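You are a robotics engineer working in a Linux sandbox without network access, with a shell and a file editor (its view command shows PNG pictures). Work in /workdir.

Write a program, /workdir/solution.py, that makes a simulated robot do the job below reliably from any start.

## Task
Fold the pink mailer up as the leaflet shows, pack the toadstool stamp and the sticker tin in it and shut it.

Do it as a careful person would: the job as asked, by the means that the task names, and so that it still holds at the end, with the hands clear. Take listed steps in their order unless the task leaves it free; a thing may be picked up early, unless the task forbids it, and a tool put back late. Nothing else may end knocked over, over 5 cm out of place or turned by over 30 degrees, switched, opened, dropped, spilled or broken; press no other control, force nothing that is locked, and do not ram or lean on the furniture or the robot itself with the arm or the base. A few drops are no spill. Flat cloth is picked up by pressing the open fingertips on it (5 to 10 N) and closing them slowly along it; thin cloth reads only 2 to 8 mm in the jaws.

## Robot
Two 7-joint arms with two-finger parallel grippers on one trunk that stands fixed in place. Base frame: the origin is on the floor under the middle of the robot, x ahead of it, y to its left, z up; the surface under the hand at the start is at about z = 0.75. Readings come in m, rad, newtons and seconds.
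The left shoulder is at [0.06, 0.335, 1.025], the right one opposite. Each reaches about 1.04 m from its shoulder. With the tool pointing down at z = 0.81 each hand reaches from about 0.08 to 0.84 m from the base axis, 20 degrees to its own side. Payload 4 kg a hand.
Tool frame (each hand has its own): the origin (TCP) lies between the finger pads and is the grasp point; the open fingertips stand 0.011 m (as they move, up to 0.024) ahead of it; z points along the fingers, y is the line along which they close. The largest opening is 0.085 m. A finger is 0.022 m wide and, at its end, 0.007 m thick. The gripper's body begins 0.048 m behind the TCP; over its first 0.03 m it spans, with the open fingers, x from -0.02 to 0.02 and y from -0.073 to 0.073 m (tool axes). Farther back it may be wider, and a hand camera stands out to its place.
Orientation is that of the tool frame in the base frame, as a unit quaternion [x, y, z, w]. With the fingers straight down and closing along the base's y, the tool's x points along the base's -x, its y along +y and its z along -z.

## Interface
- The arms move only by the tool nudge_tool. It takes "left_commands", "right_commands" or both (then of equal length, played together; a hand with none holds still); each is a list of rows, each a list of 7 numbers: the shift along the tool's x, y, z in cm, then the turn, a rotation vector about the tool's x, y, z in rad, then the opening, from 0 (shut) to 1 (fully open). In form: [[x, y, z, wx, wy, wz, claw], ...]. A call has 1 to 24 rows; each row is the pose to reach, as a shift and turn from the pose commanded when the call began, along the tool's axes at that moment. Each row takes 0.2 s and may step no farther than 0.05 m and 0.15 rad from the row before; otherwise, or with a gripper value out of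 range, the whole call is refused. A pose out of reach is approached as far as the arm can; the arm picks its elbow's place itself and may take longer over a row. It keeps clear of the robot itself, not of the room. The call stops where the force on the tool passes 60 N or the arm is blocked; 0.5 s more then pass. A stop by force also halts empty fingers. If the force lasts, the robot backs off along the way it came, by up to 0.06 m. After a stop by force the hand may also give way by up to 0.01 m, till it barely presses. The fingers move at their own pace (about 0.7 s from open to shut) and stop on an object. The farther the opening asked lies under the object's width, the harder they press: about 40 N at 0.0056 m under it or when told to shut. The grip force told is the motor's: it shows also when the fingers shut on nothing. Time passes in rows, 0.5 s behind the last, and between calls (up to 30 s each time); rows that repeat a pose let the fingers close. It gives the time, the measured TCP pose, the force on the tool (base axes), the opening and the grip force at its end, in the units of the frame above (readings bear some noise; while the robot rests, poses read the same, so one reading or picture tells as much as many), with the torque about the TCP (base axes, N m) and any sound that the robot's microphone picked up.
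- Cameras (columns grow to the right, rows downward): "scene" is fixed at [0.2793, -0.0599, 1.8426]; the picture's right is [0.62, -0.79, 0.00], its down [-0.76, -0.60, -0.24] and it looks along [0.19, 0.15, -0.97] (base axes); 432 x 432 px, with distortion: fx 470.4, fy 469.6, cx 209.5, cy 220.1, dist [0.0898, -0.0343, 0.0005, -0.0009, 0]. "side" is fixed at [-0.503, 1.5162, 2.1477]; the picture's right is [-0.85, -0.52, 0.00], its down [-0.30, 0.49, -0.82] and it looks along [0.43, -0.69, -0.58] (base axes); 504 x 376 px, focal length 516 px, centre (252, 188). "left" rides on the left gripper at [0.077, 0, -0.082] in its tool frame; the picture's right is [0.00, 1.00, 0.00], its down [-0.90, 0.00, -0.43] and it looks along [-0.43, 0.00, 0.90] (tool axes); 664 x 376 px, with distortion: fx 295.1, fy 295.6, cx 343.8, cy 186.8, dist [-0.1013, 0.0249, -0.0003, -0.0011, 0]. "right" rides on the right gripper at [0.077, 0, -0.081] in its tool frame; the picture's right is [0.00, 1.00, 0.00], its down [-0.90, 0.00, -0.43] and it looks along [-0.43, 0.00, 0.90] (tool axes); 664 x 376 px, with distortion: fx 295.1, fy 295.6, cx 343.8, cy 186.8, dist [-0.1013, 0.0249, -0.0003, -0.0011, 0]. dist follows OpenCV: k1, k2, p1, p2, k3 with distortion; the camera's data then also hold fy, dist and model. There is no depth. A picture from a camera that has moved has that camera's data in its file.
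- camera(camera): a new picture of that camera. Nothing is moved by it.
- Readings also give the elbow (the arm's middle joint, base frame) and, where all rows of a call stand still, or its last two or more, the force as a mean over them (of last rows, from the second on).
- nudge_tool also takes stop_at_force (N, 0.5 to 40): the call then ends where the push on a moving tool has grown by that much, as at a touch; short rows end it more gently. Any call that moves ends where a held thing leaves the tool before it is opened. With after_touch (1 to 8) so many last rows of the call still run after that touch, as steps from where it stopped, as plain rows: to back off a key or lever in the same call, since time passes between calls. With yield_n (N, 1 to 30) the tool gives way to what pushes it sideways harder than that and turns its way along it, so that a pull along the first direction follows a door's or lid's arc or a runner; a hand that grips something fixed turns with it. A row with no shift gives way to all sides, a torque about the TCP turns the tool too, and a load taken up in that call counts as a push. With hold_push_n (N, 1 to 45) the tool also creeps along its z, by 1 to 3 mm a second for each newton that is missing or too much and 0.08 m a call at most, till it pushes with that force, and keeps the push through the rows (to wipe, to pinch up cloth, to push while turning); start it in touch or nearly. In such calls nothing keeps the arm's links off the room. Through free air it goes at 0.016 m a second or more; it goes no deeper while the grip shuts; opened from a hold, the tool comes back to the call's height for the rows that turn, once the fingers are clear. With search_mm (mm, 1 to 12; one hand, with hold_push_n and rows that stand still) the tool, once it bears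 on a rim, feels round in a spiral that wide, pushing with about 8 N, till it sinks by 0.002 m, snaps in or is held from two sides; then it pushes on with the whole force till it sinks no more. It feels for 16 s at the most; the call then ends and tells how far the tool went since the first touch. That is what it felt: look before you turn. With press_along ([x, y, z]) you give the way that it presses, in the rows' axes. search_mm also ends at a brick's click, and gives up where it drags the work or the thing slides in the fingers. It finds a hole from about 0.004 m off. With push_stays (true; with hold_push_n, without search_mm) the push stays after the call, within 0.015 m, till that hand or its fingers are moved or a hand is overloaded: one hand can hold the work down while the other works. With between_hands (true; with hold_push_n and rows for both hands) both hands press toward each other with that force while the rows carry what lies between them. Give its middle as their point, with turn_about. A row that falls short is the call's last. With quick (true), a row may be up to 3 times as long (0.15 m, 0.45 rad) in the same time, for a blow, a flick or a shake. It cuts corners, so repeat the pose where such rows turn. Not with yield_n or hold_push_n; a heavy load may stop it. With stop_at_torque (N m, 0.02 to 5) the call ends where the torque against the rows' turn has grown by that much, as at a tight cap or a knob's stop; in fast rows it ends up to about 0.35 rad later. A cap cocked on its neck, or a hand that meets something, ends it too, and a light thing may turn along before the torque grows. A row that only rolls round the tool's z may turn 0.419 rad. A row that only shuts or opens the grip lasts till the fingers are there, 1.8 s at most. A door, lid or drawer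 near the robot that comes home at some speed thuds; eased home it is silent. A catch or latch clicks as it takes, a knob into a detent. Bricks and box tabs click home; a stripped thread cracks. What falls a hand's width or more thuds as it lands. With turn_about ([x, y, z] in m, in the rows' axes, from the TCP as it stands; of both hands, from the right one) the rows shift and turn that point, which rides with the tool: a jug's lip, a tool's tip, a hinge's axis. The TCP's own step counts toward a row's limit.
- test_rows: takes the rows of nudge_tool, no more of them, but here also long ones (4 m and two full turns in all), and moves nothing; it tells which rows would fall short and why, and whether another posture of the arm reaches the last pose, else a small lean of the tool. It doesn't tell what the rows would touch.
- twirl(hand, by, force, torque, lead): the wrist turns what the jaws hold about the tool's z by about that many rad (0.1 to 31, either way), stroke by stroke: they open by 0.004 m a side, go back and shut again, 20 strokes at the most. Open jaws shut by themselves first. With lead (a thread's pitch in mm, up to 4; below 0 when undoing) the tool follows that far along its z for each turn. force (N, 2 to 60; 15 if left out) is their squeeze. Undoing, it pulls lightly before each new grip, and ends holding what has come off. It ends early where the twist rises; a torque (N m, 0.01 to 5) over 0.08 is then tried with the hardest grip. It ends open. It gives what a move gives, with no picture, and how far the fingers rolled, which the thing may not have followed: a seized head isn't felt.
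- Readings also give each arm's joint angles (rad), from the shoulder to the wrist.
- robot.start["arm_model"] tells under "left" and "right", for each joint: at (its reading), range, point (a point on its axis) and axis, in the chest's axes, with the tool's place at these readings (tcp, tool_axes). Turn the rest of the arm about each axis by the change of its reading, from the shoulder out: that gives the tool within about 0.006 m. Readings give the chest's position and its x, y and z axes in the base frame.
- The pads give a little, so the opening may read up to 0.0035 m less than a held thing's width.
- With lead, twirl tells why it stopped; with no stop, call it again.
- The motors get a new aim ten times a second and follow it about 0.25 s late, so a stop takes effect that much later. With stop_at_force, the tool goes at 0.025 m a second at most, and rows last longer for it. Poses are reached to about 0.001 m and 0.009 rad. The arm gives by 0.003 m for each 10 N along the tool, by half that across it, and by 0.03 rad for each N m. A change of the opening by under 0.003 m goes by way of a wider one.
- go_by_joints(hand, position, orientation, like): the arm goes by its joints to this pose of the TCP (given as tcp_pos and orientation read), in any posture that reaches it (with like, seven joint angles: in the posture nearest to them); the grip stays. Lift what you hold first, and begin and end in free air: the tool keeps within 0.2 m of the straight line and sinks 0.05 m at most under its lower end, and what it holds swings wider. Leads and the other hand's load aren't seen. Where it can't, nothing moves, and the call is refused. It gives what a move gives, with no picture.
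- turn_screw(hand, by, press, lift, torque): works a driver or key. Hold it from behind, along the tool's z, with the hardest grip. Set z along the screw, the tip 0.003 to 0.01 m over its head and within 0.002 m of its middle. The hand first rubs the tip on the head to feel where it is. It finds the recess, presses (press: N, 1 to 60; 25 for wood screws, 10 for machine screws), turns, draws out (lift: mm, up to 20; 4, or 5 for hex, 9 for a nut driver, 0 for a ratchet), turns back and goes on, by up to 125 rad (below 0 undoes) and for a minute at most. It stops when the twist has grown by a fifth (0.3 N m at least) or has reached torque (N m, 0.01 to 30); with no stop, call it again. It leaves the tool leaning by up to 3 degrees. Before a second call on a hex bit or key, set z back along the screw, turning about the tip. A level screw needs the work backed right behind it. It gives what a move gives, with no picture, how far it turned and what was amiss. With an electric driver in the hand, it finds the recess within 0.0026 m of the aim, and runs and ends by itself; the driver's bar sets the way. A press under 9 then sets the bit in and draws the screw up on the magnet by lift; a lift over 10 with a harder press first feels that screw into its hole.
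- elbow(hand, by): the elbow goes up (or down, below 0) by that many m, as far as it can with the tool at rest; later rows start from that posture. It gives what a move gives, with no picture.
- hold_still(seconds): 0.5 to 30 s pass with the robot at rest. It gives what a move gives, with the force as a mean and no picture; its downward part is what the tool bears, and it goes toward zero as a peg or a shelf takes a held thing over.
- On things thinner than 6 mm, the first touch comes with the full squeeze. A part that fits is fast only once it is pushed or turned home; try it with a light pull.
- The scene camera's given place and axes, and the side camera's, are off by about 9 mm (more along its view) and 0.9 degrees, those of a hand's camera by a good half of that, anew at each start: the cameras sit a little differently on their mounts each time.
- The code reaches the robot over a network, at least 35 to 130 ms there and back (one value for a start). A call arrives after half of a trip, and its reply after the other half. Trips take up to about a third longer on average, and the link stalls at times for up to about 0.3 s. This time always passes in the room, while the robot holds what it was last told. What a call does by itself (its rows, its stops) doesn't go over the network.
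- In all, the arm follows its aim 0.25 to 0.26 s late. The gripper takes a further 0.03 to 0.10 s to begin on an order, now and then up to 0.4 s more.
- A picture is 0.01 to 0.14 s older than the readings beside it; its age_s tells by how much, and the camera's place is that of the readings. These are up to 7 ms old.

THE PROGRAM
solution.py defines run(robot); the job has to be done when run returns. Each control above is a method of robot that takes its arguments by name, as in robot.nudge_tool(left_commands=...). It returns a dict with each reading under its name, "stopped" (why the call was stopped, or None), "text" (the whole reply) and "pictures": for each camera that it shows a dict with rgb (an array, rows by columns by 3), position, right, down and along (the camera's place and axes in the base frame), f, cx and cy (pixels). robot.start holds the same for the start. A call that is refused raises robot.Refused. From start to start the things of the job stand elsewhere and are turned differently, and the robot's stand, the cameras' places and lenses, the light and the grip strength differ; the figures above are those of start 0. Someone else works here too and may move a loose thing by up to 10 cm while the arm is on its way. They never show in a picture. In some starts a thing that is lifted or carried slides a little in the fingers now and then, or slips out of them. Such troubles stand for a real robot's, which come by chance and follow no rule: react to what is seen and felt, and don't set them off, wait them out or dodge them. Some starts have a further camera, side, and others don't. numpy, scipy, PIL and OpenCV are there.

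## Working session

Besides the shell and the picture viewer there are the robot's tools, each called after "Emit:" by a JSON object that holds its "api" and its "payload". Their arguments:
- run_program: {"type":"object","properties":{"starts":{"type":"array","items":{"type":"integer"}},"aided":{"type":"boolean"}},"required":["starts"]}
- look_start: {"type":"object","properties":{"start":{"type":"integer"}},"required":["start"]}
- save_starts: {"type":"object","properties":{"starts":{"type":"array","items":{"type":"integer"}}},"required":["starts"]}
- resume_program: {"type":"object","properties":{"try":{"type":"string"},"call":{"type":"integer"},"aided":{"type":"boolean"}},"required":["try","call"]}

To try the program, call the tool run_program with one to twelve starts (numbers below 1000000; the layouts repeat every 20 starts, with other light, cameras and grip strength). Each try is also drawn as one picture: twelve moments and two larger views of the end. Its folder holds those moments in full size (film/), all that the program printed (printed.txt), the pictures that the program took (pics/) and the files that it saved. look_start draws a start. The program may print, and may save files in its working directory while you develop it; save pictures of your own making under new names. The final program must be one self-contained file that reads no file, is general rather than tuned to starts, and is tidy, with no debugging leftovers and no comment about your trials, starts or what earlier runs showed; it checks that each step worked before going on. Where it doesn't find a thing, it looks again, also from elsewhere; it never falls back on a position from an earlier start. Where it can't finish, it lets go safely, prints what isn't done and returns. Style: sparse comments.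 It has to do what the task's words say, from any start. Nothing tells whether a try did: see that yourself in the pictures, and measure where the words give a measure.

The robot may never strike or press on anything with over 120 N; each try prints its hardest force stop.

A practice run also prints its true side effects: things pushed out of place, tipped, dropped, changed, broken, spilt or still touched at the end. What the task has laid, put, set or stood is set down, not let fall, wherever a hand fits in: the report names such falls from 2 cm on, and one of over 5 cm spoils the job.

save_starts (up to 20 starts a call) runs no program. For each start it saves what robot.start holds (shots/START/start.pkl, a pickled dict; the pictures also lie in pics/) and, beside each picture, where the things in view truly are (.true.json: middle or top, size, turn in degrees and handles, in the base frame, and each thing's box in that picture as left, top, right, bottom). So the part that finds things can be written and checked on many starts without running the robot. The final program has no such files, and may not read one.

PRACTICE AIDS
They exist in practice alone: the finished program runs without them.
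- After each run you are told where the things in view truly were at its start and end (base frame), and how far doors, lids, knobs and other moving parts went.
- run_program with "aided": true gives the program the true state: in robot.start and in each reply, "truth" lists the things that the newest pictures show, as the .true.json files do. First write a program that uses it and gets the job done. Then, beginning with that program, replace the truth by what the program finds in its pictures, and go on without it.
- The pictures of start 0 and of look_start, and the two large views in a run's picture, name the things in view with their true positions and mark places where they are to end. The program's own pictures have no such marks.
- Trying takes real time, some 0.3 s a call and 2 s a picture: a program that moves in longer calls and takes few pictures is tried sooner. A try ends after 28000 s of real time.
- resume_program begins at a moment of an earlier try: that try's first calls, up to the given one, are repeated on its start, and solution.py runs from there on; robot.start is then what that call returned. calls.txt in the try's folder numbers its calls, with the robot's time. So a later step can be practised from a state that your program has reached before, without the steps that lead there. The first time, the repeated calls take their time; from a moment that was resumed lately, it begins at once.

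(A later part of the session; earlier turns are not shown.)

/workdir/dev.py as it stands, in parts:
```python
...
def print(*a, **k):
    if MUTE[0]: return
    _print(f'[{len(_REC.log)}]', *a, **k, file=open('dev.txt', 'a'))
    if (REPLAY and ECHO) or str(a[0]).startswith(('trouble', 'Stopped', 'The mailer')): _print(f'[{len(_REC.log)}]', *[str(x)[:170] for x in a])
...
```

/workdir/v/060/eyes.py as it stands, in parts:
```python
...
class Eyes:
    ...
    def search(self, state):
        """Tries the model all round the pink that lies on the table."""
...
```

```bash
cd /workdir && cat steps.py
```

```text
LOOKING = Pose((235, 10, 245), (17, 12, 162))


def stand_by(arms, x, y):
    """Both hands go up beside the place, from where their cameras see it."""
    arms.frame = Frame(np.clip(x, 0.42, 0.54), np.clip(y, -0.02, 0.08))
    arms.move_both({s: [arms.aimed(s).moved(w=max(0, 170 - arms.aimed(s).tip[2]) / 2), LOOKING] for s in NAME},
                   step=42, turn=8)
    for s in NAME:
        arms.straighten(s)


def withdraw(arms):
    """Sets down what the fingers hold, loosens them and draws them straight back."""
    paths = {}
    for s in NAME:
        if arms.width(s) > max(arms.opening[s] + 5, 34) and arms.opening[s] > 25:
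            with suppress(Failed):
                arms.move(s, arms.aimed(s).at_height(3), stop_at_force=6)
        pose = arms.measured(s)
        if pose.tip[2] < 225:
            pose = pose.moved(along=-2, opening=min(pose.opening + 14, FULL_OPENING))
            paths[s] = [pose] * 4 + [pose.moved(along=-np.clip(150 - pose.tip[2], 60, 110))]
    if paths:
        arms.move_both(paths, step=15)


def slide_flat(arms, goal):
    """Squeezes the flat blank between two fingertips on opposite edges and slides it."""
    def fingers(edges, off, w=-0.5):
        return {s: Pose(at + outward * (11 + off) + w * W, (0, 0, azimuth))
                for s, (at, outward, azimuth) in edges.items()}

    def stretch(edges):
        return max(np.linalg.norm(arms.from_pose(s, pose)[0] - arms.linkage[s].points[1])
                   for s, pose in fingers(edges, 12).items())

    lid_side = RIGHT if goal.turn < 0 else LEFT
    across = {s: (vec(134.5, 79, 0), U, 90) for s in NAME}
    lengthwise = {lid_side: (vec(15, TUCK_END, 0), V, 180), -lid_side: (vec(25, -LID_HINGE, 0), -V, 0)}
    edges = lengthwise if abs(arms.frame.turn) > 50 else min(across, lengthwise, key=stretch)
    arms.approach(fingers(edges, 12, 12), 50)
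    squeeze = fingers(edges, -3.5)
    arms.move_both({s: [fingers(edges, 12)[s], squeeze[s]] for s in NAME}, step=4, rest=2); rep(arms, 1, 'squeeze'); rep(arms, -1, 'squeeze')
    arms.carry(squeeze, goal); rep(arms, 1, 'slid')
    arms.move_both({s: [fingers(edges, 4)[s], fingers(edges, 10)[s], fingers(edges, 10, 50)[s]] for s in NAME})


def slide_standing(arms, s, goal, angle):
    """Slides the mailer by its upright lid."""
    at = BACK_FLAP.point(angle, BACK_FLAP.length - 25)
    grip = Pose(at + vec(25, 0, -3), rot(U, angle - 90) @ attitude(8, 0, 90), FULL_OPENING)
    arms.approach({s: grip}, 70)
    grip = grip.moved(opening=0)
    arms.move(s, grip, rest=4); rep(arms, s, f'grip {arms.width(s):.1f}')
    arms.carry({s: grip}, goal); rep(arms, s, 'slid')
    arms.move(s, grip.moved(opening=60), rest=3)
    arms.move(s, grip.moved(u=80, along=-30, opening=60))


def press(arms, s, pose, force):
    """Presses straight down from a pose that just touches."""
    arms.approach({s: pose.moved(along=-15)}, 95)
    pose = pose.moved(*pose.R[:2, 2] * -force / 4, -1.5 - force / 3)
    arms.move(s, pose, step=5, rest=3)
    for _ in range(3):
        error = arms.force(s) - force * W
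        if np.linalg.norm(error[:2]) < 0.1 * force + 0.5 and abs(error[2]) < 0.2 * force:
            break
        pose = pose.moved(*np.clip(error * vec(0.5, 0.5, 0.33), -5, 5))
        arms.move(s, pose, rest=3)
    pass; rep(arms, s, 'held')


def hold(arms, s, u, v, lean, force):
    press(arms, s, Pose((u, v, 0), lean).at_height(CARD), force)


def let_go(arms, s, distance=100.0):
    pose = arms.measured(s)
    pose = Pose(pose.tip + 5 * W, arms.aimed(s).R, arms.opening[s])
    arms.move(s, pose, pose.moved(along=-distance))


def unpinch(arms, s, opening):
    pose = arms.aimed(s).moved(opening=opening)
    arms.move(s, pose, rest=3)
    arms.move(s, pose.moved(along=-110))


class Flap:
    """Hand poses at a flap that turns up about a crease of the base."""
    GAP = 51.0

    def __init__(self, outward, crease, length, azimuth, lean, push):
        self.n, self.e = outward, np.cross(W, outward)
        self.crease, self.length, self.lean, self.push = crease, length, lean, push
        self.upright = attitude(0, 0, azimuth)

    def point(self, angle, radius, outside=0.0):
        c, s = cs(angle)
        return self.n * (self.crease + radius * c + outside * s) + W * (CARD / 2 + radius * s - outside * c)

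    def pose(self, at, lean, margin=0.0, gap=GAP, yaw=0.0, roll=0.0, finger=0):
        """The fingers' side touches `at`, `margin` above their tips."""
        R = rot(self.e, lean) @ rot(W, yaw) @ rot(self.n, roll) @ self.upright
        aside = finger * (gap / 2 + 7) * self.e
        return Pose(at + aside, R, gap, self.upright.T @ (aside - 11 * self.n + margin * W))

    def at_edge(self, radius, yaw, roll):
        return self.pose(self.point(0, radius), 0, yaw=yaw, roll=roll, finger=np.sign(yaw)).at_height(-0.8)

    def sweep(self, way, gap=GAP):
        """Poses along (angle, radius, lean) marks; the fingers push the edge first, later the face."""
        way = np.array(way, float)
        poses = []
        for angle in np.linspace(way[0, 0], way[-1, 0], int(abs(way[-1, 0] - way[0, 0]) / 6) + 2):
            radius, lean = (np.interp(angle, way[:, 0], way[:, i]) for i in (1, 2))
            if angle + lean < 90:
                poses.append(self.pose(self.point(angle, self.length, CARD / 2), lean, self.length - radius, gap))
            else:
                poses.append(self.pose(self.point(angle, radius, CARD / 2), lean, 0, gap))
        return poses


BACK_FLAP = Flap(V, HALF_DEPTH, TUCK_END - HALF_DEPTH, 180, 35, 4.0)
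FRONT_FLAP = Flap(-V, HALF_DEPTH, WALL, 180, 32, 8.0)
SIDE_FLAP = Flap(U, HALF_WIDTH, INNER_END - HALF_WIDTH, 90, 35, 4.0)


def raise_flap(arms, s, flap, upright):
    """One fingertip raises the flat flap's edge by friction, then the other gets under it and stands it up."""
    length = flap.length
    start = flap.at_edge(length + 7, 4, 0)
    arms.move(s, start.moved(w=100), start.moved(w=15))
    arms.move(s, start, step=4, rest=2)
    radius = length - flap.push * 0.6
    for _ in range(4):
        arms.move(s, flap.at_edge(radius, 4, 0), step=3, rest=3); rep(arms, s, f'in {length - radius:.1f}')
        missing = flap.push - arms.force(s) @ flap.n
        if abs(missing) < 0.2 * flap.push:
            break
        radius -= missing * 0.6
    give = (flap.push - missing) * 0.6
    arms.move(s, *[flap.at_edge(radius - roll / 15, 4, roll) for roll in np.linspace(1, 7.5, 7)],
              *[flap.at_edge(radius - 0.5, yaw, 7.5) for yaw in (2, 0, -2, -4)], rest=2); rep(arms, s, 'yaw')
    path = []
    for height in np.arange(9.5, 23, 1.5):
        level = min(1, (height - 8) / 6)
        lean = min(flap.lean, 2.6 * (height - 8))
        edge = flap.point(np.degrees(np.arcsin(height / length)), radius + give * lean / 70)
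        path.append(flap.pose(edge, lean, 8, yaw=4 * (level - 1), roll=7.5 * (1 - level), finger=-1))
    arms.move(s, *path, rest=2); rep(arms, s, 'ramp')
    angles = np.linspace(np.degrees(np.arcsin(25 / length)), 45, int(length / 20) + 4)
    path = flap.sweep([(23, length - 18, flap.lean), (50, length - 20, flap.lean), (upright, length - 20, 25)])
    arms.move(s, *[flap.pose(flap.point(a, length - 2), flap.lean, 8 + a / 5) for a in angles], *path[5:], rest=2); rep(arms, s, 'up')
    arms.move(s, *path[::-1], path[0].moved(*flap.n * 10), path[0].moved(*flap.n * 10 + 50 * W))


def start_wall(arms, s, e):
    if e == BACK:
        hold(arms, -s, 10, -20, (15, -20, 40), 25)
    else:
        hold(arms, -s, 18, -3, (33, 0, 90), 32)
    raise_flap(arms, s, BACK_FLAP if e == BACK else FRONT_FLAP, 95)
    let_go(arms, -s)


def overfold_wall(arms, s, e, rest):
    """Folds a wall far inward, so that it springs back to about upright."""
    flap = BACK_FLAP if e == BACK else FRONT_FLAP
    length = flap.length
    if e == BACK:
        hold(arms, -s, 134, -25, (40, 0, 60), 20)
        way = [(rest - 12, length - 22, 30), (100, length - 25, 25), (120, 150, 20), (132, 90, 15), (135, 47, 15)]
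    else:
        hold(arms, -s, 112, 25, (40, 0, 95), 34)
        way = [(rest - 15, length - 18, 30), (80, length - 14, 25), (135, 47, 0)]
    path = [pose.moved(u=22 * e) for pose in flap.sweep(way, 0)]
    arms.move(s, path[0].moved(*flap.n * 8, along=-40), path[0].moved(*flap.n * 8))
    arms.move(s, *path, step=18, rest=2); rep(arms, s, '135')
    low = flap.pose(flap.point(146, 50, CARD / 2), 0, gap=0).moved(u=10 if e == BACK else -20)
    for depth in (12, 21, 27):
        arms.move(s, low.moved(w=-depth), step=3, rest=2); rep(arms, s, depth)
        if arms.force(s)[2] > 30:
            break
    back = [pose for pose in path[::-1] if pose.tip @ flap.n < flap.point(60, length) @ flap.n + 11]
    arms.move(s, *back, back[-1].moved(w=80))
    let_go(arms, -s)


class Corner:
    """Poses of the shut fingers as they swing a flap about an upright crease."""

    def __init__(self, u, v, height, way):
        self.crease, self.height, self.way = vec(u, v, 0), height, np.array(way, float)

    def pose(self, angle, back_off=0.0):
        *lean, radius = (np.interp(angle, self.way[:, 0], column) for column in self.way.T[1:])
        R, (c, s), e = attitude(*lean), cs(angle), np.sign(self.crease[1])
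        along, push = vec(c, -e * s, 0), vec(-s, -e * c, 0)
        reach = 11 * abs(R[:, 0] @ push) + 7 * abs(R[:, 1] @ push) + CARD / 2 + back_off
        return Pose(self.crease + radius * along - reach * push, R).at_height(self.height)


# Each mark: the flap's angle, the hand's lean outward and backward, its camera's azimuth, the radius.
EARS = {BACK: Corner(EAR_HINGE, HALF_DEPTH + 2.5, 6, [
            (0, 45, 5, 138, 40), (35, 40, -12, 132, 39), (70, 38, -13, 146, 39), (105, 28, -12, 160, 38),
            (145, 18, -17, 165, 36), (170, 14, -20, 165, 36)]),
        FRONT: Corner(EAR_HINGE, -HALF_DEPTH - 2.5, 6, [
            (0, 5, -18, 175, 39), (45, 18, -16, 175, 39), (90, 24, 0, 165, 39), (135, 12, 9, 155, 38),
            (170, 4, 8, 170, 36)])}
WING = Corner(WING_HINGE, HALF_DEPTH + 5, 96, [
    (0, 35, 10, 140, 38), (45, 35, -4, 140, 38), (90, 30, -8, 160, 38), (135, 20, -16, 165, 38),
    (180, 14, -20, 165, 38)])


def swing(arms, s, corner, back_off=28.0):
    start = corner.pose(0, back_off)
    arms.move(s, start.moved(along=-80, w=40), start.moved(along=-25))
    arms.move(s, start, step=8)
    arms.move(s, *map(corner.pose, np.arange(0, corner.way[-1, 0] + 1, 10)), rest=2); rep(arms, s, 'swung')
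    arms.move(s, *map(corner.pose, np.arange(160, 69, -15)), corner.pose(70).moved(along=-50, w=50)); rep(arms, s, 'off')


def fold_ears(arms, s, ends):
    hold(arms, -s, 150, -10, (20, 0, 90), 25)
    for e in ends:
        swing(arms, s, EARS[e])
    let_go(arms, -s)


def start_side(arms, s):
    hold(arms, -s, 15, 0, (22, -2, 90), 22)
    raise_flap(arms, s, SIDE_FLAP, 92)
    let_go(arms, -s, 150)


def turned(pose, flap, angle):
    """The pose as it turns with a flap."""
    crease, turn = flap.point(0, 0), rot(flap.e, -angle)
    return Pose(crease + turn @ (pose.tip - crease), turn @ pose.R, pose.opening)


def hold_ear(arms, s, wall):
    """Pinches a back ear and presses it down, which holds the back wall upright."""
    grip = turned(Pose((86, 26, 32), (0, -3, 180), 28), BACK_FLAP, max(wall - 75, 0))
    arms.approach({s: grip})
    grip = grip.moved(opening=0)
    arms.move(s, grip, rest=4); rep(arms, s, f'ear {arms.width(s):.1f}')
    if wall < 85:
        grip = turned(grip, BACK_FLAP, min(86 - wall, 20))
        arms.move(s, grip, turn=3, rest=2)
        for _ in range(2):
            grip = grip.moved(*np.clip((arms.force(s) - 12 * W) * vec(0.5, 0.5, 0.4), -5, 5))
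            arms.move(s, grip, rest=3); rep(arms, s, 'pressed')


def hold_wall(arms, s, v=-20.0, lean=-10.0):
    """Pinches a finished side wall."""
    grip = Pose((85, v, 32), (0, lean, 180), 36)
    arms.approach({s: grip})
    arms.move(s, grip.moved(opening=0), rest=4)
    arms.move(s, grip.moved(w=-2.5, opening=0), rest=2); rep(arms, s, f'wall {arms.width(s):.1f}')


def right_front_wall(arms, s):
    poke = Pose((40, -60, 42), (0, 0, 150))
    arms.move(s, poke.moved(v=-30, w=70), poke.moved(v=-30))
    arms.move(s, poke, step=8, rest=2); rep(arms, s, 'poke')
    arms.move(s, poke.moved(v=-30), poke.moved(v=-30, w=100))


def pinch(u, opening, w=10):
    return Pose((u, -3, w), (0, -3, 180), opening)


def roll_side(arms, s, rest):
    """One finger of the open hand rolls the side over the ears."""
    def finger(u, w, edge=-7.0):
        return Pose(vec(u, -3, w) + rot(V, 10) @ U * (33 - edge), (10, -3, 180), 66)

    def rolled(angle):
        (c, n), radius = cs(angle), np.interp(angle, (12, 36, 96, 132), (48, 38, 38, 48))
        return finger(85 - radius * n + 2 * c, 62 + radius * c + 2 * n, np.interp(angle, (70, 110), (-7, 0)))

    flap = SIDE_FLAP
    path = [finger(*(flap.point(a, flap.length, CARD / 2) - rot(V, 10) @ W * 16)[::2])
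            for a in np.arange(min(rest, 80) - 14, 80, 7)]
    arms.move(s, path[0].moved(u=10, w=70), path[0].moved(u=10))
    arms.move(s, *path, *[finger(*flap.point(a, 108, CARD / 2)[::2]) for a in (84, 92)], rest=2); rep(arms, s, '92')
    arms.move(s, *map(rolled, range(12, 97, 12)), rest=2); rep(arms, s, '96')
    arms.move(s, *map(rolled, range(108, 145, 12)), rest=2); rep(arms, s, '144')


def gather_side(arms, s, rest):
    """Takes a side that is already curled: one finger stands it up, the other draws its inner wall down."""
    def astride_side(angle, w=52):
        return turned(Pose((70, -3, w), (0, -3, min(90 + angle, 180)), 40), SIDE_FLAP, angle - 90)

    arms.move(s, astride_side(rest - 5, 140), astride_side(rest - 5, 80)); rep(arms, s, 'over')
    arms.move(s, astride_side(rest - 5), step=8); rep(arms, s, 'down')
    arms.move(s, *map(astride_side, np.linspace(rest - 5, 91, 9)), rest=1); rep(arms, s, 'stood')
    arms.move(s, pinch(63, 55, 39), step=3, rest=1); rep(arms, s, f'gap {arms.width(s):.1f}')
    arms.move(s, pinch(68, 46, 27), pinch(74, 34, 22), step=3, rest=1); rep(arms, s, f'gap {arms.width(s):.1f}')


def pinch_home(arms, s, by_ear):
    """Pinches the rolled side until its tabs click into the base."""
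    arms.sounds = ''
    arms.move(s, pinch(80, 34, 22), step=3, rest=3); rep(arms, s, f'shut {arms.width(s):.1f}')
    arms.move(s, pinch(82, 26), step=3, rest=3); rep(arms, s, f'shut {arms.width(s):.1f}')
    for tilt in (-3, -3, 0, 3):
        for u, opening in ((84, 17), (85, 10), (85, 0)):
            arms.move(s, pinch(u, opening), step=3, rest=3); rep(arms, s, f'shut {arms.width(s):.1f}')
        if arms.width(s) > 30:
            raise Failed('the side is wedged between the fingers')
        if arms.width(s) < 12 and 'click' not in arms.sounds:
            # A light pinch, stroked downward, draws the tabs into their slots.
            arms.move(s, *[pinch(85, 18)] * 3, pinch(85, 18, 20), rest=1)
            arms.move(s, pinch(85, 8, 20), rest=3); rep(arms, s, f'light {arms.width(s):.1f}')
            arms.move(s, pinch(85, 8, 9), step=3, rest=2); rep(arms, s, f'stroke {arms.width(s):.1f}')
            if by_ear and 'click' not in arms.sounds:
                # A back wall that is off upright stands in the way of the side's top.
                arms.move(-s, turned(arms.aimed(-s), BACK_FLAP, tilt), turn=3, rest=2); rep(arms, -s, 'eased')
        arms.move(s, pinch(83, 22), step=3, rest=3); rep(arms, s, 'open')
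        if 'click' in arms.sounds:
            break
    arms.move(s, pinch(83, 22, 120)); rep(arms, s, 'up')


def seat_side(arms, s):
    """Presses a standing side's tabs all the way into their slots."""
    press(arms, s, Pose((82, -3, WALL + 4), (0, -3, 180)), 20)
    let_go(arms, s)


def above(arms, s, thing, swivel=0.0):
    """The open hand over a thing, ready to close across its width."""
    u, v, _ = arms.frame.to_local(thing.place.origin)
    azimuth = 120 if thing.round else (s * thing.place.turn + 25) % 180 - 25
    azimuth += swivel if azimuth < 65 else -swivel
    return Pose((s * u, v, 110), (0, 0, azimuth - s * arms.frame.turn), thing.width + 28)


def pick(arms, s, thing):
    grip = above(arms, s, thing).moved(w=-106)
    arms.move(s, grip.moved(w=106), grip.moved(w=24), step=15)
    arms.move(s, grip, stop_at_force=8)
    grip = grip.moved(opening=thing.width - 10)
    arms.move(s, grip, rest=4); rep(arms, s, f'picked {arms.width(s):.1f}')
    if abs(arms.width(s) - thing.width) > 4:
        raise Failed(f'the {thing.name} is not in the fingers')
    arms.move(s, grip.moved(w=12), step=6, carrying=True)


def draw_out(arms, s, thing):
    """Slides a thing away from the mailer's walls, where the upright hand has no room for it."""
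    u, v, _ = arms.frame.to_local(thing.place.origin)
    if v < -HALF_DEPTH and s * u < 105:
        outward, grip = -V, Pose((s * u, min(v, -70), 0), (0, -20, 180), FULL_OPENING).at_height(3)
    else:
        outward, grip = U, Pose((max(s * u, 104), v, 0), (28, 0, 90), FULL_OPENING).at_height(3)
    arms.approach({s: grip.moved(along=-25)}, 75)
    arms.move(s, grip, stop_at_force=8)
    arms.move(s, grip.moved(opening=30), rest=4); rep(arms, s, f'gripped {arms.width(s):.1f}')
    away = grip.moved(*outward * 60, opening=30)
    goal = away.moved(u=240 - away.tip[0], v=min(0, -20 - away.tip[1]))
    arms.move(s, away, goal, step=15, rest=1, carrying=True); rep(arms, s, 'drawn')
    arms.move(s, goal.moved(opening=FULL_OPENING), rest=3)
    # Passing over the thing lays it flat if it stands on its edge.
    over = Pose((185, goal.tip[1], 30), (0, 0, 90))
    arms.move(s, goal.moved(w=60, opening=FULL_OPENING), over.moved(w=40), over, over.moved(u=75), step=15)


def set_down(arms, s, thing, pose):
    arms.move(s, pose, step=3, rest=2, carrying=True); rep(arms, s, 'set')
    if abs(arms.width(s) - thing.width) > 4:
        raise Failed(f'the {thing.name} has slipped')
    arms.move(s, pose.moved(opening=thing.width + 7), rest=3)
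    arms.move(s, pose.moved(w=30, opening=thing.width + 7))


def park(arms, s, thing, place):
    u, v, _ = arms.frame.to_local(place.origin)
    held = arms.aimed(s)
    pose = Pose((s * u, v, 3), held.R, held.opening)
    arms.move(s, pose.moved(w=13), step=20, carrying=True)
    set_down(arms, s, thing, pose)


def put_inside(arms, s, thing, u):
    """Carries the thing low to the mailer's side, then over the wall."""
    held = arms.aimed(s)
    down = Pose((s * u, 0, 3 + CARD), rot(U, 6) @ attitude(0, 0, 180), held.opening)
    beside = Pose((180, -2, 16), (0, 0, 180), held.opening)
    thing.may_have_tumbled = True
    arms.move(s, beside, beside.moved(w=66), down.moved(w=76), down.moved(w=12), step=34, carrying=True)
    set_down(arms, s, thing, down)
    arms.move(s, arms.aimed(s).moved(w=70))


def push_aside(arms, s, thing, goal):
    """Moves a thing in the mailer toward this hand's side of it."""
    u, v, _ = arms.frame.to_local(thing.place.origin)
    start, end = (Pose((at, np.clip(v, -12, 6), 8), (0, -6, 180)) for at in (s * u - 42, goal - thing.width / 2 - 7))
    arms.approach({s: start.moved(w=20)})
    arms.move(s, start, stop_at_force=8)
    arms.move(s, end, step=8, rest=1); rep(arms, s, 'pushed')
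    arms.move(s, end.moved(u=-8), end.moved(u=-8, w=100))


def fold_wing(arms, s):
    hold_wall(arms, -s)
    swing(arms, s, WING, 24)
    unpinch(arms, -s, 36)


def crease_tuck(arms, s, rest):
    """Pinches the tuck flap and turns it about its crease."""
    def grip(angle, opening=0.0):
        crease, turn = BACK_FLAP.point(88 - angle / 20, TUCK_HINGE - HALF_DEPTH), rot(U, angle - 2)
        return Pose(crease + turn @ vec(12, 0, 22), turn @ attitude(36, 0, 90), opening)

    hold_wall(arms, -s)
    start = 6 * max(0, round(rest / 6))
    arms.move(s, grip(start, 50).moved(along=-80), grip(start, 50))
    arms.move(s, grip(start), rest=4); rep(arms, s, f'tuck {arms.width(s):.1f}')
    arms.move(s, *map(grip, range(start + 6, 85, 6)), rest=2); rep(arms, s, 84)
    arms.move(s, *map(grip, range(78, 41, -6)), grip(42, 30), rest=3)
    arms.move(s, grip(42, 30).moved(along=-80))
    unpinch(arms, -s, 36)


LID, TUCK = TUCK_HINGE - LID_HINGE, TUCK_END - TUCK_HINGE
AJAR = 62


def on_lid(angle, radius):
    return vec(-15, HALF_DEPTH, WALL + CARD / 2) + rot(U, angle) @ vec(0, CARD / 2, radius)


def lid_hand(at, lean, gap):
    return Pose(at, rot(U, -lean) @ attitude(35, 0, 90), gap, (-11, 0, 0))


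def on_tuck(lid, tuck, radius):
    return on_lid(lid, LID) + CARD / 2 * (rot(U, lid + tuck) - rot(U, lid)) @ V + radius * rot(U, lid + tuck) @ W


def astride(lid, tuck, lean, radius, slack):
    """One fingertip on the tuck's face, the other `slack` off the lid's; the hand leans back by `lean`."""
    out, across, at = rot(U, lid) @ V, rot(U, -lean) @ V, on_tuck(lid, tuck, radius)
    gap = (on_lid(lid, LID) - at) @ out / (across @ out) + slack
    return lid_hand(at + across * gap / 2, lean, gap)


def thirds(marks):
    return [a + t * (b - a) for a, b in zip(np.array(marks), np.array(marks[1:])) for t in (1 / 3, 2 / 3, 1)]


def steady(arms, s):
    """Presses on a side wall's top, clear of the lid's way."""
    press(arms, s, Pose((93, -8, WALL + 3.5), (14, 0, -90)), 30)
    arms.keep_pushing(s, 32); rep(arms, s, 'stays')


def shut_lid(arms, s, lid):
    """Pinches the tuck flap inward, lowers it behind the front wall and presses the lid home."""
    steady(arms, -s)
    pressing = [lid_hand(on_lid(angle, 72) - rot(U, -lean) @ V * 40, lean, 80)
                for angle, lean in ((73, -28), (80, -20), (88, -12), (92.5, -10))]
    if lid < AJAR:
        bend = [(lid, 30, 15, 42, 24), (lid, 45, 15, 43, 20), (lid + 13, 70, 12, 42, 18), (lid + 15, 101, 10, 38, 12),
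                (lid / 2 + 18, 106, 4, 35, 0)]
        lower = [bend[-1], (32, 109, -6, 34, 0), (48, 112, -16, 32.5, 0), (60, 113, -25, 31.5, 0),
                 (72, 111, -30, 28, 0)]
        arms.move(s, astride(*bend[0]).moved(along=-70), astride(*bend[0]))
        arms.move(s, *[astride(*mark) for mark in thirds(bend)], rest=1); rep(arms, s, 'in')
        arms.move(s, *[astride(*mark).moved(opening=arms.opening[s]) for mark in thirds(lower)], rest=1); rep(arms, s, 'in')
    else:
        arms.move(s, pressing[0].moved(w=100), pressing[0].moved(w=30))
    arms.move(s, pressing[0], step=5, rest=2); rep(arms, s, 'let')
    arms.move(s, *pressing[1:], step=5, rest=2); rep(arms, s, 'home')
    loose = pressing[-1].moved(w=6)
    arms.move(s, loose, loose.moved(v=48), step=8, rest=2); rep(arms, s, 'square')
    arms.move(s, loose.moved(v=-12, w=10), loose.moved(v=-30, w=105)); rep(arms, s, 'off')
    let_go(arms, -s)


def raise_lid(arms, s, lid, tuck):
    """Pushes a half-shut lid back up by the tuck flap's edge."""
    def finger(angle):
        bend = np.interp(angle, (lid - 40, lid), (tuck * 0.6, tuck))
        lean = np.clip(angle + bend - 10, 10, 40)
        return Pose(on_tuck(angle, bend, TUCK) + 15 * U, (10, -lean, 180), 0, (-11, 0, -18))

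    steady(arms, -s)
    start = finger(lid).moved(v=-22, w=-8)
    arms.move(s, start.moved(along=-80), start)
    arms.move(s, *map(finger, np.arange(lid, -19, -6)), rest=2); rep(arms, s, 'raised')
    arms.move(s, *map(finger, (-5, 10)), finger(10).moved(v=-40, w=50)); rep(arms, s, 'off')
    let_go(arms, -s)
```

Emit:
{"api": "save_starts", "payload": {"starts": [1020,1021,1022,1023,1024,1025,1026,1027,1028,1029,1030,1031,1032,1033,1034,1035,1036,1037,1038,1039]}}

```text
shots/1020: start.pkl, pics/000_scene.true.json, pics/000_right.true.json, pics/000_left.true.json, pics/000_side.true.json
shots/1021: start.pkl, pics/000_scene.true.json, pics/000_right.true.json, pics/000_left.true.json, pics/000_side.true.json
shots/1022: start.pkl, pics/000_scene.true.json, pics/000_right.true.json, pics/000_left.true.json, pics/000_side.true.json
shots/1023: start.pkl, pics/000_scene.true.json, pics/000_right.true.json, pics/000_left.true.json, pics/000_side.true.json
shots/1024: start.pkl, pics/000_scene.true.json, pics/000_right.true.json, pics/000_left.true.json, pics/000_side.true.json
shots/1025: start.pkl, pics/000_scene.true.json, pics/000_right.true.json, pics/000_left.true.json, pics/000_side.true.json
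shots/1026: start.pkl, pics/000_scene.true.json, pics/000_right.true.json, pics/000_left.true.json, pics/000_side.true.json
shots/1027: start.pkl, pics/000_scene.true.json, pics/000_right.true.json, pics/000_left.true.json, pics/000_side.true.json
shots/1028: start.pkl, pics/000_scene.true.json, pics/000_right.true.json, pics/000_left.true.json, pics/000_side.true.json
shots/1029: start.pkl, pics/000_scene.true.json, pics/000_right.true.json, pics/000_left.true.json, pics/000_side.true.json
shots/1030: start.pkl, pics/000_scene.true.json, pics/000_right.true.json, pics/000_left.true.json, pics/000_side.true.json
shots/1031: start.pkl, pics/000_scene.true.json, pics/000_right.true.json, pics/000_left.true.json, pics/000_side.true.json
shots/1032: start.pkl, pics/000_scene.true.json, pics/000_right.true.json, pics/000_left.true.json, pics/000_side.true.json
shots/1033: start.pkl, pics/000_scene.true.json, pics/000_right.true.json, pics/000_left.true.json, pics/000_side.true.json
shots/1034: start.pkl, pics/000_scene.true.json, pics/000_right.true.json, pics/000_left.true.json, pics/000_side.true.json
shots/1035: start.pkl, pics/000_scene.true.json, pics/000_right.true.json, pics/000_left.true.json, pics/000_side.true.json
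shots/1036: start.pkl, pics/000_scene.true.json, pics/000_right.true.json, pics/000_left.true.json, pics/000_side.true.json
shots/1037: start.pkl, pics/000_scene.true.json, pics/000_right.true.json, pics/000_left.true.json, pics/000_side.true.json
shots/1038: start.pkl, pics/000_scene.true.json, pics/000_right.true.json, pics/000_left.true.json, pics/000_side.true.json
shots/1039: start.pkl, pics/000_scene.true.json, pics/000_right.true.json, pics/000_left.true.json, pics/000_side.true.json
```

Emit:
{"api": "save_starts", "payload": {"starts": [1040,1041,1042,1043,1044,1045,1046,1047,1048,1049,1050,1051,1052,1053,1054,1055,1056,1057,1058,1059]}}

```text
shots/1040: start.pkl, pics/000_scene.true.json, pics/000_right.true.json, pics/000_left.true.json, pics/000_side.true.json
shots/1041: start.pkl, pics/000_scene.true.json, pics/000_right.true.json, pics/000_left.true.json, pics/000_side.true.json
shots/1042: start.pkl, pics/000_scene.true.json, pics/000_right.true.json, pics/000_left.true.json, pics/000_side.true.json
shots/1043: start.pkl, pics/000_scene.true.json, pics/000_right.true.json, pics/000_left.true.json, pics/000_side.true.json
shots/1044: start.pkl, pics/000_scene.true.json, pics/000_right.true.json, pics/000_left.true.json, pics/000_side.true.json
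shots/1045: start.pkl, pics/000_scene.true.json, pics/000_right.true.json, pics/000_left.true.json, pics/000_side.true.json
shots/1046: start.pkl, pics/000_scene.true.json, pics/000_right.true.json, pics/000_left.true.json, pics/000_side.true.json
shots/1047: start.pkl, pics/000_scene.true.json, pics/000_right.true.json, pics/000_left.true.json, pics/000_side.true.json
shots/1048: start.pkl, pics/000_scene.true.json, pics/000_right.true.json, pics/000_left.true.json, pics/000_side.true.json
shots/1049: start.pkl, pics/000_scene.true.json, pics/000_right.true.json, pics/000_left.true.json, pics/000_side.true.json
shots/1050: start.pkl, pics/000_scene.true.json, pics/000_right.true.json, pics/000_left.true.json, pics/000_side.true.json
shots/1051: start.pkl, pics/000_scene.true.json, pics/000_right.true.json, pics/000_left.true.json, pics/000_side.true.json
shots/1052: start.pkl, pics/000_scene.true.json, pics/000_right.true.json, pics/000_left.true.json, pics/000_side.true.json
shots/1053: start.pkl, pics/000_scene.true.json, pics/000_right.true.json, pics/000_left.true.json, pics/000_side.true.json
shots/1054: start.pkl, pics/000_scene.true.json, pics/000_right.true.json, pics/000_left.true.json, pics/000_side.true.json
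shots/1055: start.pkl, pics/000_scene.true.json, pics/000_right.true.json, pics/000_left.true.json, pics/000_side.true.json
shots/1056: start.pkl, pics/000_scene.true.json, pics/000_right.true.json, pics/000_left.true.json, pics/000_side.true.json
shots/1057: start.pkl, pics/000_scene.true.json, pics/000_right.true.json, pics/000_left.true.json, pics/000_side.true.json
shots/1058: start.pkl, pics/000_scene.true.json, pics/000_right.true.json, pics/000_left.true.json, pics/000_side.true.json
shots/1059: start.pkl, pics/000_scene.true.json, pics/000_right.true.json, pics/000_left.true.json, pics/000_side.true.json
```

Emit:
{"api": "save_starts", "payload": {"starts": [1060,1061,1062,1063,1064,1065,1066,1067,1068,1069,1070,1071,1072,1073,1074,1075,1076,1077,1078,1079]}}

```text
shots/1060: start.pkl, pics/000_scene.true.json, pics/000_right.true.json, pics/000_left.true.json, pics/000_side.true.json
shots/1061: start.pkl, pics/000_scene.true.json, pics/000_right.true.json, pics/000_left.true.json, pics/000_side.true.json
shots/1062: start.pkl, pics/000_scene.true.json, pics/000_right.true.json, pics/000_left.true.json, pics/000_side.true.json
shots/1063: start.pkl, pics/000_scene.true.json, pics/000_right.true.json, pics/000_left.true.json, pics/000_side.true.json
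shots/1064: start.pkl, pics/000_scene.true.json, pics/000_right.true.json, pics/000_left.true.json, pics/000_side.true.json
shots/1065: start.pkl, pics/000_scene.true.json, pics/000_right.true.json, pics/000_left.true.json, pics/000_side.true.json
shots/1066: start.pkl, pics/000_scene.true.json, pics/000_right.true.json, pics/000_left.true.json, pics/000_side.true.json
shots/1067: start.pkl, pics/000_scene.true.json, pics/000_right.true.json, pics/000_left.true.json, pics/000_side.true.json
shots/1068: start.pkl, pics/000_scene.true.json, pics/000_right.true.json, pics/000_left.true.json, pics/000_side.true.json
shots/1069: start.pkl, pics/000_scene.true.json, pics/000_right.true.json, pics/000_left.true.json, pics/000_side.true.json
shots/1070: start.pkl, pics/000_scene.true.json, pics/000_right.true.json, pics/000_left.true.json, pics/000_side.true.json
shots/1071: start.pkl, pics/000_scene.true.json, pics/000_right.true.json, pics/000_left.true.json, pics/000_side.true.json
shots/1072: start.pkl, pics/000_scene.true.json, pics/000_right.true.json, pics/000_left.true.json, pics/000_side.true.json
shots/1073: start.pkl, pics/000_scene.true.json, pics/000_right.true.json, pics/000_left.true.json, pics/000_side.true.json
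shots/1074: start.pkl, pics/000_scene.true.json, pics/000_right.true.json, pics/000_left.true.json, pics/000_side.true.json
shots/1075: start.pkl, pics/000_scene.true.json, pics/000_right.true.json, pics/000_left.true.json, pics/000_side.true.json
shots/1076: start.pkl, pics/000_scene.true.json, pics/000_right.true.json, pics/000_left.true.json, pics/000_side.true.json
shots/1077: start.pkl, pics/000_scene.true.json, pics/000_right.true.json, pics/000_left.true.json, pics/000_side.true.json
shots/1078: start.pkl, pics/000_scene.true.json, pics/000_right.true.json, pics/000_left.true.json, pics/000_side.true.json
shots/1079: start.pkl, pics/000_scene.true.json, pics/000_right.true.json, pics/000_left.true.json, pics/000_side.true.json
```

Emit:
{"api": "save_starts", "payload": {"starts": [1080,1081,1082,1083,1084,1085,1086,1087,1088,1089,1090,1091,1092,1093,1094,1095,1096,1097,1098,1099]}}

```text
shots/1080: start.pkl, pics/000_scene.true.json, pics/000_right.true.json, pics/000_left.true.json, pics/000_side.true.json
shots/1081: start.pkl, pics/000_scene.true.json, pics/000_right.true.json, pics/000_left.true.json, pics/000_side.true.json
shots/1082: start.pkl, pics/000_scene.true.json, pics/000_right.true.json, pics/000_left.true.json, pics/000_side.true.json
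shots/1083: start.pkl, pics/000_scene.true.json, pics/000_right.true.json, pics/000_left.true.json, pics/000_side.true.json
shots/1084: start.pkl, pics/000_scene.true.json, pics/000_right.true.json, pics/000_left.true.json, pics/000_side.true.json
shots/1085: start.pkl, pics/000_scene.true.json, pics/000_right.true.json, pics/000_left.true.json, pics/000_side.true.json
shots/1086: start.pkl, pics/000_scene.true.json, pics/000_right.true.json, pics/000_left.true.json, pics/000_side.true.json
shots/1087: start.pkl, pics/000_scene.true.json, pics/000_right.true.json, pics/000_left.true.json, pics/000_side.true.json
shots/1088: start.pkl, pics/000_scene.true.json, pics/000_right.true.json, pics/000_left.true.json, pics/000_side.true.json
shots/1089: start.pkl, pics/000_scene.true.json, pics/000_right.true.json, pics/000_left.true.json, pics/000_side.true.json
shots/1090: start.pkl, pics/000_scene.true.json, pics/000_right.true.json, pics/000_left.true.json, pics/000_side.true.json
shots/1091: start.pkl, pics/000_scene.true.json, pics/000_right.true.json, pics/000_left.true.json, pics/000_side.true.json
shots/1092: start.pkl, pics/000_scene.true.json, pics/000_right.true.json, pics/000_left.true.json, pics/000_side.true.json
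shots/1093: start.pkl, pics/000_scene.true.json, pics/000_right.true.json, pics/000_left.true.json, pics/000_side.true.json
shots/1094: start.pkl, pics/000_scene.true.json, pics/000_right.true.json, pics/000_left.true.json, pics/000_side.true.json
shots/1095: start.pkl, pics/000_scene.true.json, pics/000_right.true.json, pics/000_left.true.json, pics/000_side.true.json
shots/1096: start.pkl, pics/000_scene.true.json, pics/000_right.true.json, pics/000_left.true.json, pics/000_side.true.json
shots/1097: start.pkl, pics/000_scene.true.json, pics/000_right.true.json, pics/000_left.true.json, pics/000_side.true.json
shots/1098: start.pkl, pics/000_scene.true.json, pics/000_right.true.json, pics/000_left.true.json, pics/000_side.true.json
shots/1099: start.pkl, pics/000_scene.true.json, pics/000_right.true.json, pics/000_left.true.json, pics/000_side.true.json
```

```bash
cd /workdir && cat > camstat.py <<'E'
import glob,cv2,numpy as np,re,os
res=[];seen=set()
for d in sorted(glob.glob('/workdir/shots/*'))+sorted(glob.glob('/workdir/runs/*')):
    n=int(re.search(r'(\d+)$',d).group(1))
    if n in seen or not os.path.exists(d+'/pics/000_left.png'): continue
    seen.add(n)
    for c in ('scene','left','right','side'):
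        f=f'{d}/pics/000_{c}.png'
        if not os.path.exists(f): continue
        im=cv2.imread(f)
        g=cv2.cvtColor(im,cv2.COLOR_BGR2GRAY).astype(np.float32)
        sharp=np.percentile(np.hypot(cv2.Sobel(g,-1,1,0),cv2.Sobel(g,-1,0,1)),99.7)/max(np.percentile(g,80),1)
        noise=np.median(abs(g-cv2.medianBlur(g,3)))+abs(g-cv2.GaussianBlur(g,(0,0),1)).mean()
        res.append((n,c,(im.min(2)>248).mean(),(im.max(2)>251).mean(),np.median(g),sharp,noise,f))
print(len(seen),'starts',len(res))
for k,name,rev in ((2,'white',1),(3,'clipped',1),(4,'dark',0),(5,'blurred',0),(6,'noisy',1)):
    res.sort(key=lambda r:r[k],reverse=rev)
    print(name,' '.join(f'{r[0]}{r[1][:2]}:{r[k]:.2f}' for r in res[:12]))
E
python3 camstat.py
```

```text
191 starts 764
white 125le:0.80 11si:0.06 1044si:0.06 52le:0.05 127si:0.05 107sc:0.05 1006le:0.05 81sc:0.05 116sc:0.05 105si:0.05 52sc:0.04 1026sc:0.04
clipped 125le:0.85 122ri:0.41 81le:0.32 52le:0.31 1006le:0.31 1021si:0.31 127si:0.30 1071le:0.30 11ri:0.29 11si:0.27 110si:0.27 1034ri:0.25
dark 1011si:95.00 115si:102.00 1004sc:102.00 1016le:105.00 1067sc:107.00 1098ri:107.00 1073sc:108.00 80le:108.00 117sc:108.00 1079si:109.00 26le:109.00 129ri:109.00
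blurred 108le:1.75 29ri:1.79 1092ri:1.81 1063ri:1.82 1008le:1.83 1047ri:1.83 72le:1.85 1006ri:1.85 1012ri:1.85 1048ri:1.89 1022le:1.90 88ri:1.90
noisy 72si:6.02 127si:6.01 14si:5.96 66si:5.96 29si:5.95 65si:5.84 1047si:5.70 110si:5.57 1037si:5.55 119si:5.39 88si:5.36 1016si:5.30
```

```bash
cd /workdir && cat mk.sh dev.py dbg.py final.py summ.sh pr.sh; cat ev3.py | head -70
```

```text
#!/bin/bash
# usage: mk.sh [try@call ...]   (EXTRA=file appends a test driver)
cd /workdir
R="REPLAY = ["; for a in "$@"; do R="$R('${a%@*}', ${a#*@}), "; done; R="$R]"
( cat core.py model.py things.py dbg.py eyes.py steps.py job.py $EXTRA; echo; echo "$R"; cat dev.py ) > solution.py
python3 -m py_compile solution.py


# ---- development harness ----
import pickle, os, traceback
class Rec:
    def __init__(s, robot):
        s.r = robot; s.Refused = robot.Refused; s.log = []; s.old = []; s.start = robot.start
        if REPLAY:
            def off(c):
                r = pickle.load(open(f'/workdir/runs/{c[0]}/log.pkl', 'rb'))['log'][c[1] - 1][2]
                try:
                    if 'time' in r: return abs(r['time'] - robot.start['time']) + 1000 * abs(np.subtract(r['left_tcp_pos'], robot.start['left_tcp_pos'])).sum()
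                    return min(abs(np.float32(p['rgb']) - robot.start['pictures'][k]['rgb']).mean() for k, p in r['pictures'].items())
                except Exception: return 1e9
            c = min(REPLAY, key=off) if len(REPLAY) > 1 else REPLAY[0]
            _print('replay', c, off(c))
            d = pickle.load(open(f'/workdir/runs/{c[0]}/log.pkl', 'rb'))
            s.start = d['start']; s.old = d['log'][:c[1]]
    def __getattr__(s, name):
        def call(**kw):
            i = len(s.log)
            if i < len(s.old):
                n, k, r = s.old[i]
                if n != name: raise RuntimeError(f'replay mismatch at {i + 1}: {n} vs {name}')
                if i == len(s.old) - 1: MUTE[0] = False
            else:
                try: r = getattr(s.r, name)(**kw)
                except s.Refused as e: r = 'refused: ' + str(e)
            s.log.append((name, kw, r))
            if isinstance(r, str): raise s.Refused(r)
            return r
        return call
ECHO = False
MUTE = [bool(REPLAY)]
_print = print
def print(*a, **k):
    if MUTE[0]: return
    _print(f'[{len(_REC.log)}]', *a, **k, file=open('dev.txt', 'a'))
    if (REPLAY and ECHO) or str(a[0]).startswith(('trouble', 'Stopped', 'The mailer')): _print(f'[{len(_REC.log)}]', *[str(x)[:170] for x in a])
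_run = run
def run(robot):
    global _REC
    _REC = Rec(robot)
    try: _run(_REC)
    except Exception: _print(traceback.format_exc()[-1200:])
    finally:
        last = {}
        for _, _, r in _REC.log:
            if not isinstance(r, str): last.update({t['name']: t for t in r.get('truth', [])})
        if last: _print('END', angles({'truth': list(last.values())}))
        pickle.dump({'start': _REC.start, 'log': _REC.log}, open('log.pkl', 'wb'))

np.set_printoptions(precision=2, suppress=True, linewidth=160)
KNOWN = ('stopped', 'text', 'time', 'tcp_pos', 'orientation', '_force', 'torque', 'grip_width', 'joint angles', 'elbow', 'chest', 'truth', 'pictures', 'joints allow', 'mean force', 'still pressing')
def note(a):
    for k, v in a.reading.items():
        if not any(x in k for x in KNOWN) and v != 'row 1': print('  !!', k[:30], str(v)[:150])
    if a.reading['stopped']: print('  STOP', a.reading['stopped'][:120])
def truth(r):
    return {t['name'].replace('pink mailer ', ''): t for t in r.get('truth', [])}
def angles(r):
    T = truth(r); m = T.get('pink mailer')
    return (f"{m['centre'][0]*1000:.0f},{m['centre'][1]*1000:.0f} {m['yaw']+90:.0f} t{m['tilt']} " if m else '') + ' '.join(f"{''.join(w[0] for w in k.split())}={t['now']:.0f}" for k, t in sorted(T.items()) if 'now' in t and abs(t['now']) > 0.9)
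def true_frame(r):
    T = truth(r); m = T['pink mailer']; yaw = m['yaw'] + 90
    d = [vec(*T['right ' + k]['centre']) - T['left ' + k]['centre'] for k in ('inner wall', 'outer wall', 'wall top', 'back ear', 'front ear', 'lid wing')
         if 'right ' + k in T and 'left ' + k in T and abs(T['right ' + k]['now'] - T['left ' + k]['now']) < 3]
    if d:
        d = np.sum(d, 0); y = np.degrees(np.arctan2(d[1], d[0])) + 90
        if abs((y - yaw + 180) % 360 - 180) < 1: yaw = yaw + (y - yaw + 180) % 360 - 180
    return Frame(*m["centre"][:2], (yaw + 180) % 360 - 180)
def where(a):
    r = a.robot.camera(camera='scene'); f = true_frame(r)
    print('where', f.origin[:2].round(3).tolist(), round(f.turn, 1), angles(r)); return f
def rep(a, s, tag, joints=False):
    if tag == 'hold': return
    joints = False
    p = a.measured(s)
    print(tag, NAME[s][0], p.tip.round(1), 'F', a.force(s).round(1), angles(a.reading), *( [np.round(a.reading[NAME[s] + '_joint angles'], 1), a.reading[NAME[s] + '_elbow']] if joints else []))
TRUE_NAMES = {'lid': 'lid', 'tuck flap': 'tuck', 'front wall': ('wall', FRONT), 'back wall': ('wall', BACK)}
for _s, _n in NAME.items():
    TRUE_NAMES.update({_n + ' back ear': ('ear', _s, BACK), _n + ' front ear': ('ear', _s, FRONT), _n + ' lid wing': ('wing', _s),
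                       _n + ' outer wall': ('outer', _s), _n + ' wall top': ('top', _s), _n + ' inner wall': ('inner', _s)})
def show(job):
    f = job.eyes.frame
    print(f'SEEN {f.origin[0]*1000:.0f},{f.origin[1]*1000:.0f} {f.turn:.0f}', *[f"{k if isinstance(k, str) else k[0] + ''.join('+' if x > 0 else '-' for x in k[1:])}={v:.0f}" for k, v in job.eyes.angles.items() if abs(v) > 3], f'{job.eyes.agreement(job.eyes.views)[0]:.3f}')
import re, ast
src = ''.join(open(f'/workdir/{f}.py').read() for f in 'core model things eyes steps job'.split())
src = re.sub(r"\n *pass; rep\(.*", '', src)
src = re.sub(r"; rep\(.*", '', src)
src = re.sub(r"\n *(note\(self\)|show\(self\)|print\('>', what\))(?=\n)", '', src)
src = re.sub(r"\n{4,}", '\n\n\n', src)
head = '"""Folds the pink mailer, packs the toadstool stamp and the sticker tin in it and shuts it."""\n'
src = head + src
ast.parse(src)
assert not re.search(r"\b(rep|note|show|where)\(|truth|open\(", src), re.search(r"\b(rep|note|show|where)\(|truth|open\(", src)
open('/workdir/solution.py', 'w').write(src)
print(len(src.splitlines()), 'lines, longest', max(map(len, src.splitlines())))
#!/bin/bash
for d in runs/$1_start*; do echo "== $d $(grep -c . $d/dev.txt)"; grep -E "trouble|Stopped|Traceback|Error|folded, packed|STOP|!!" $d/dev.txt | grep -v "heard click" | cut -c1-150; grep "> " $d/dev.txt | sed 's/.*> //' | uniq -c | awk '$1>1' ; done
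#!/bin/bash
# pr.sh RUN : short dev.txt
cut -c1-230 runs/$1/dev.txt | sed -E 's/ (lbe|lfe|liw|low|lwt|rbe|rfe|riw|row|rwt)=[0-9-]+//g; s/ ear\+-=.*inner-=[0-9]+//' | tail -${2:-60}
from ev import *
import json,glob
def rep1(v,T,tag):
    out=''
    for th in (STAMP,TIN):
        C=list(v.tins() if th.round else v.stamps()); t=T.get(th.name)
        for q,p in C:
            if not(0.2 < p.origin[0] < 0.73 and abs(p.origin[1]) < 0.62): continue
            e=(p.origin[:2]-t['centre'][:2])*1000 if t else None
            if e is None or np.linalg.norm(e)>30: out+=f' [FALSE {th.name[:4]} {q:.2f} {p.origin[:2]}]'
            else: out+=f' {th.name[:4]} {q:.2f} {e.round(0)}'+('' if th.round else f' {(p.turn-t["yaw"]+90)%180-90:.0f}deg')
    return f' {tag}:'+out if out else ''
if sys.argv[1]=='shots':
  for i in range(20):
    d=pickle.load(open(f'shots/{i}/start.pkl','rb')); T={}
    for f in glob.glob(f'shots/{i}/pics/*.true.json'): T.update({t['name']:t for t in json.load(open(f))['things']})
    print(i,*[rep1(View(Camera(),d['pictures'][c]),T,c[0]) for c in ('scene','left','right')])
else:
  for run in sys.argv[1:]:
    L=load(run)['log']; P,E,ls=start(L); T={}
    for i,(n,k,r) in enumerate(L):
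        if isinstance(r,str): continue
        T.update({t['name']:t for t in r.get('truth',[])})
        if n=='camera':
            o=rep1(View(E.cameras[k['camera']],r['pictures'][k['camera']]),T,k['camera'][0])
            close=L[i-1][0]!='camera' and k['camera']!='scene' and L[i+1][0]!='camera'
            if 'FALSE' in o or close: print(i+1,o)
```

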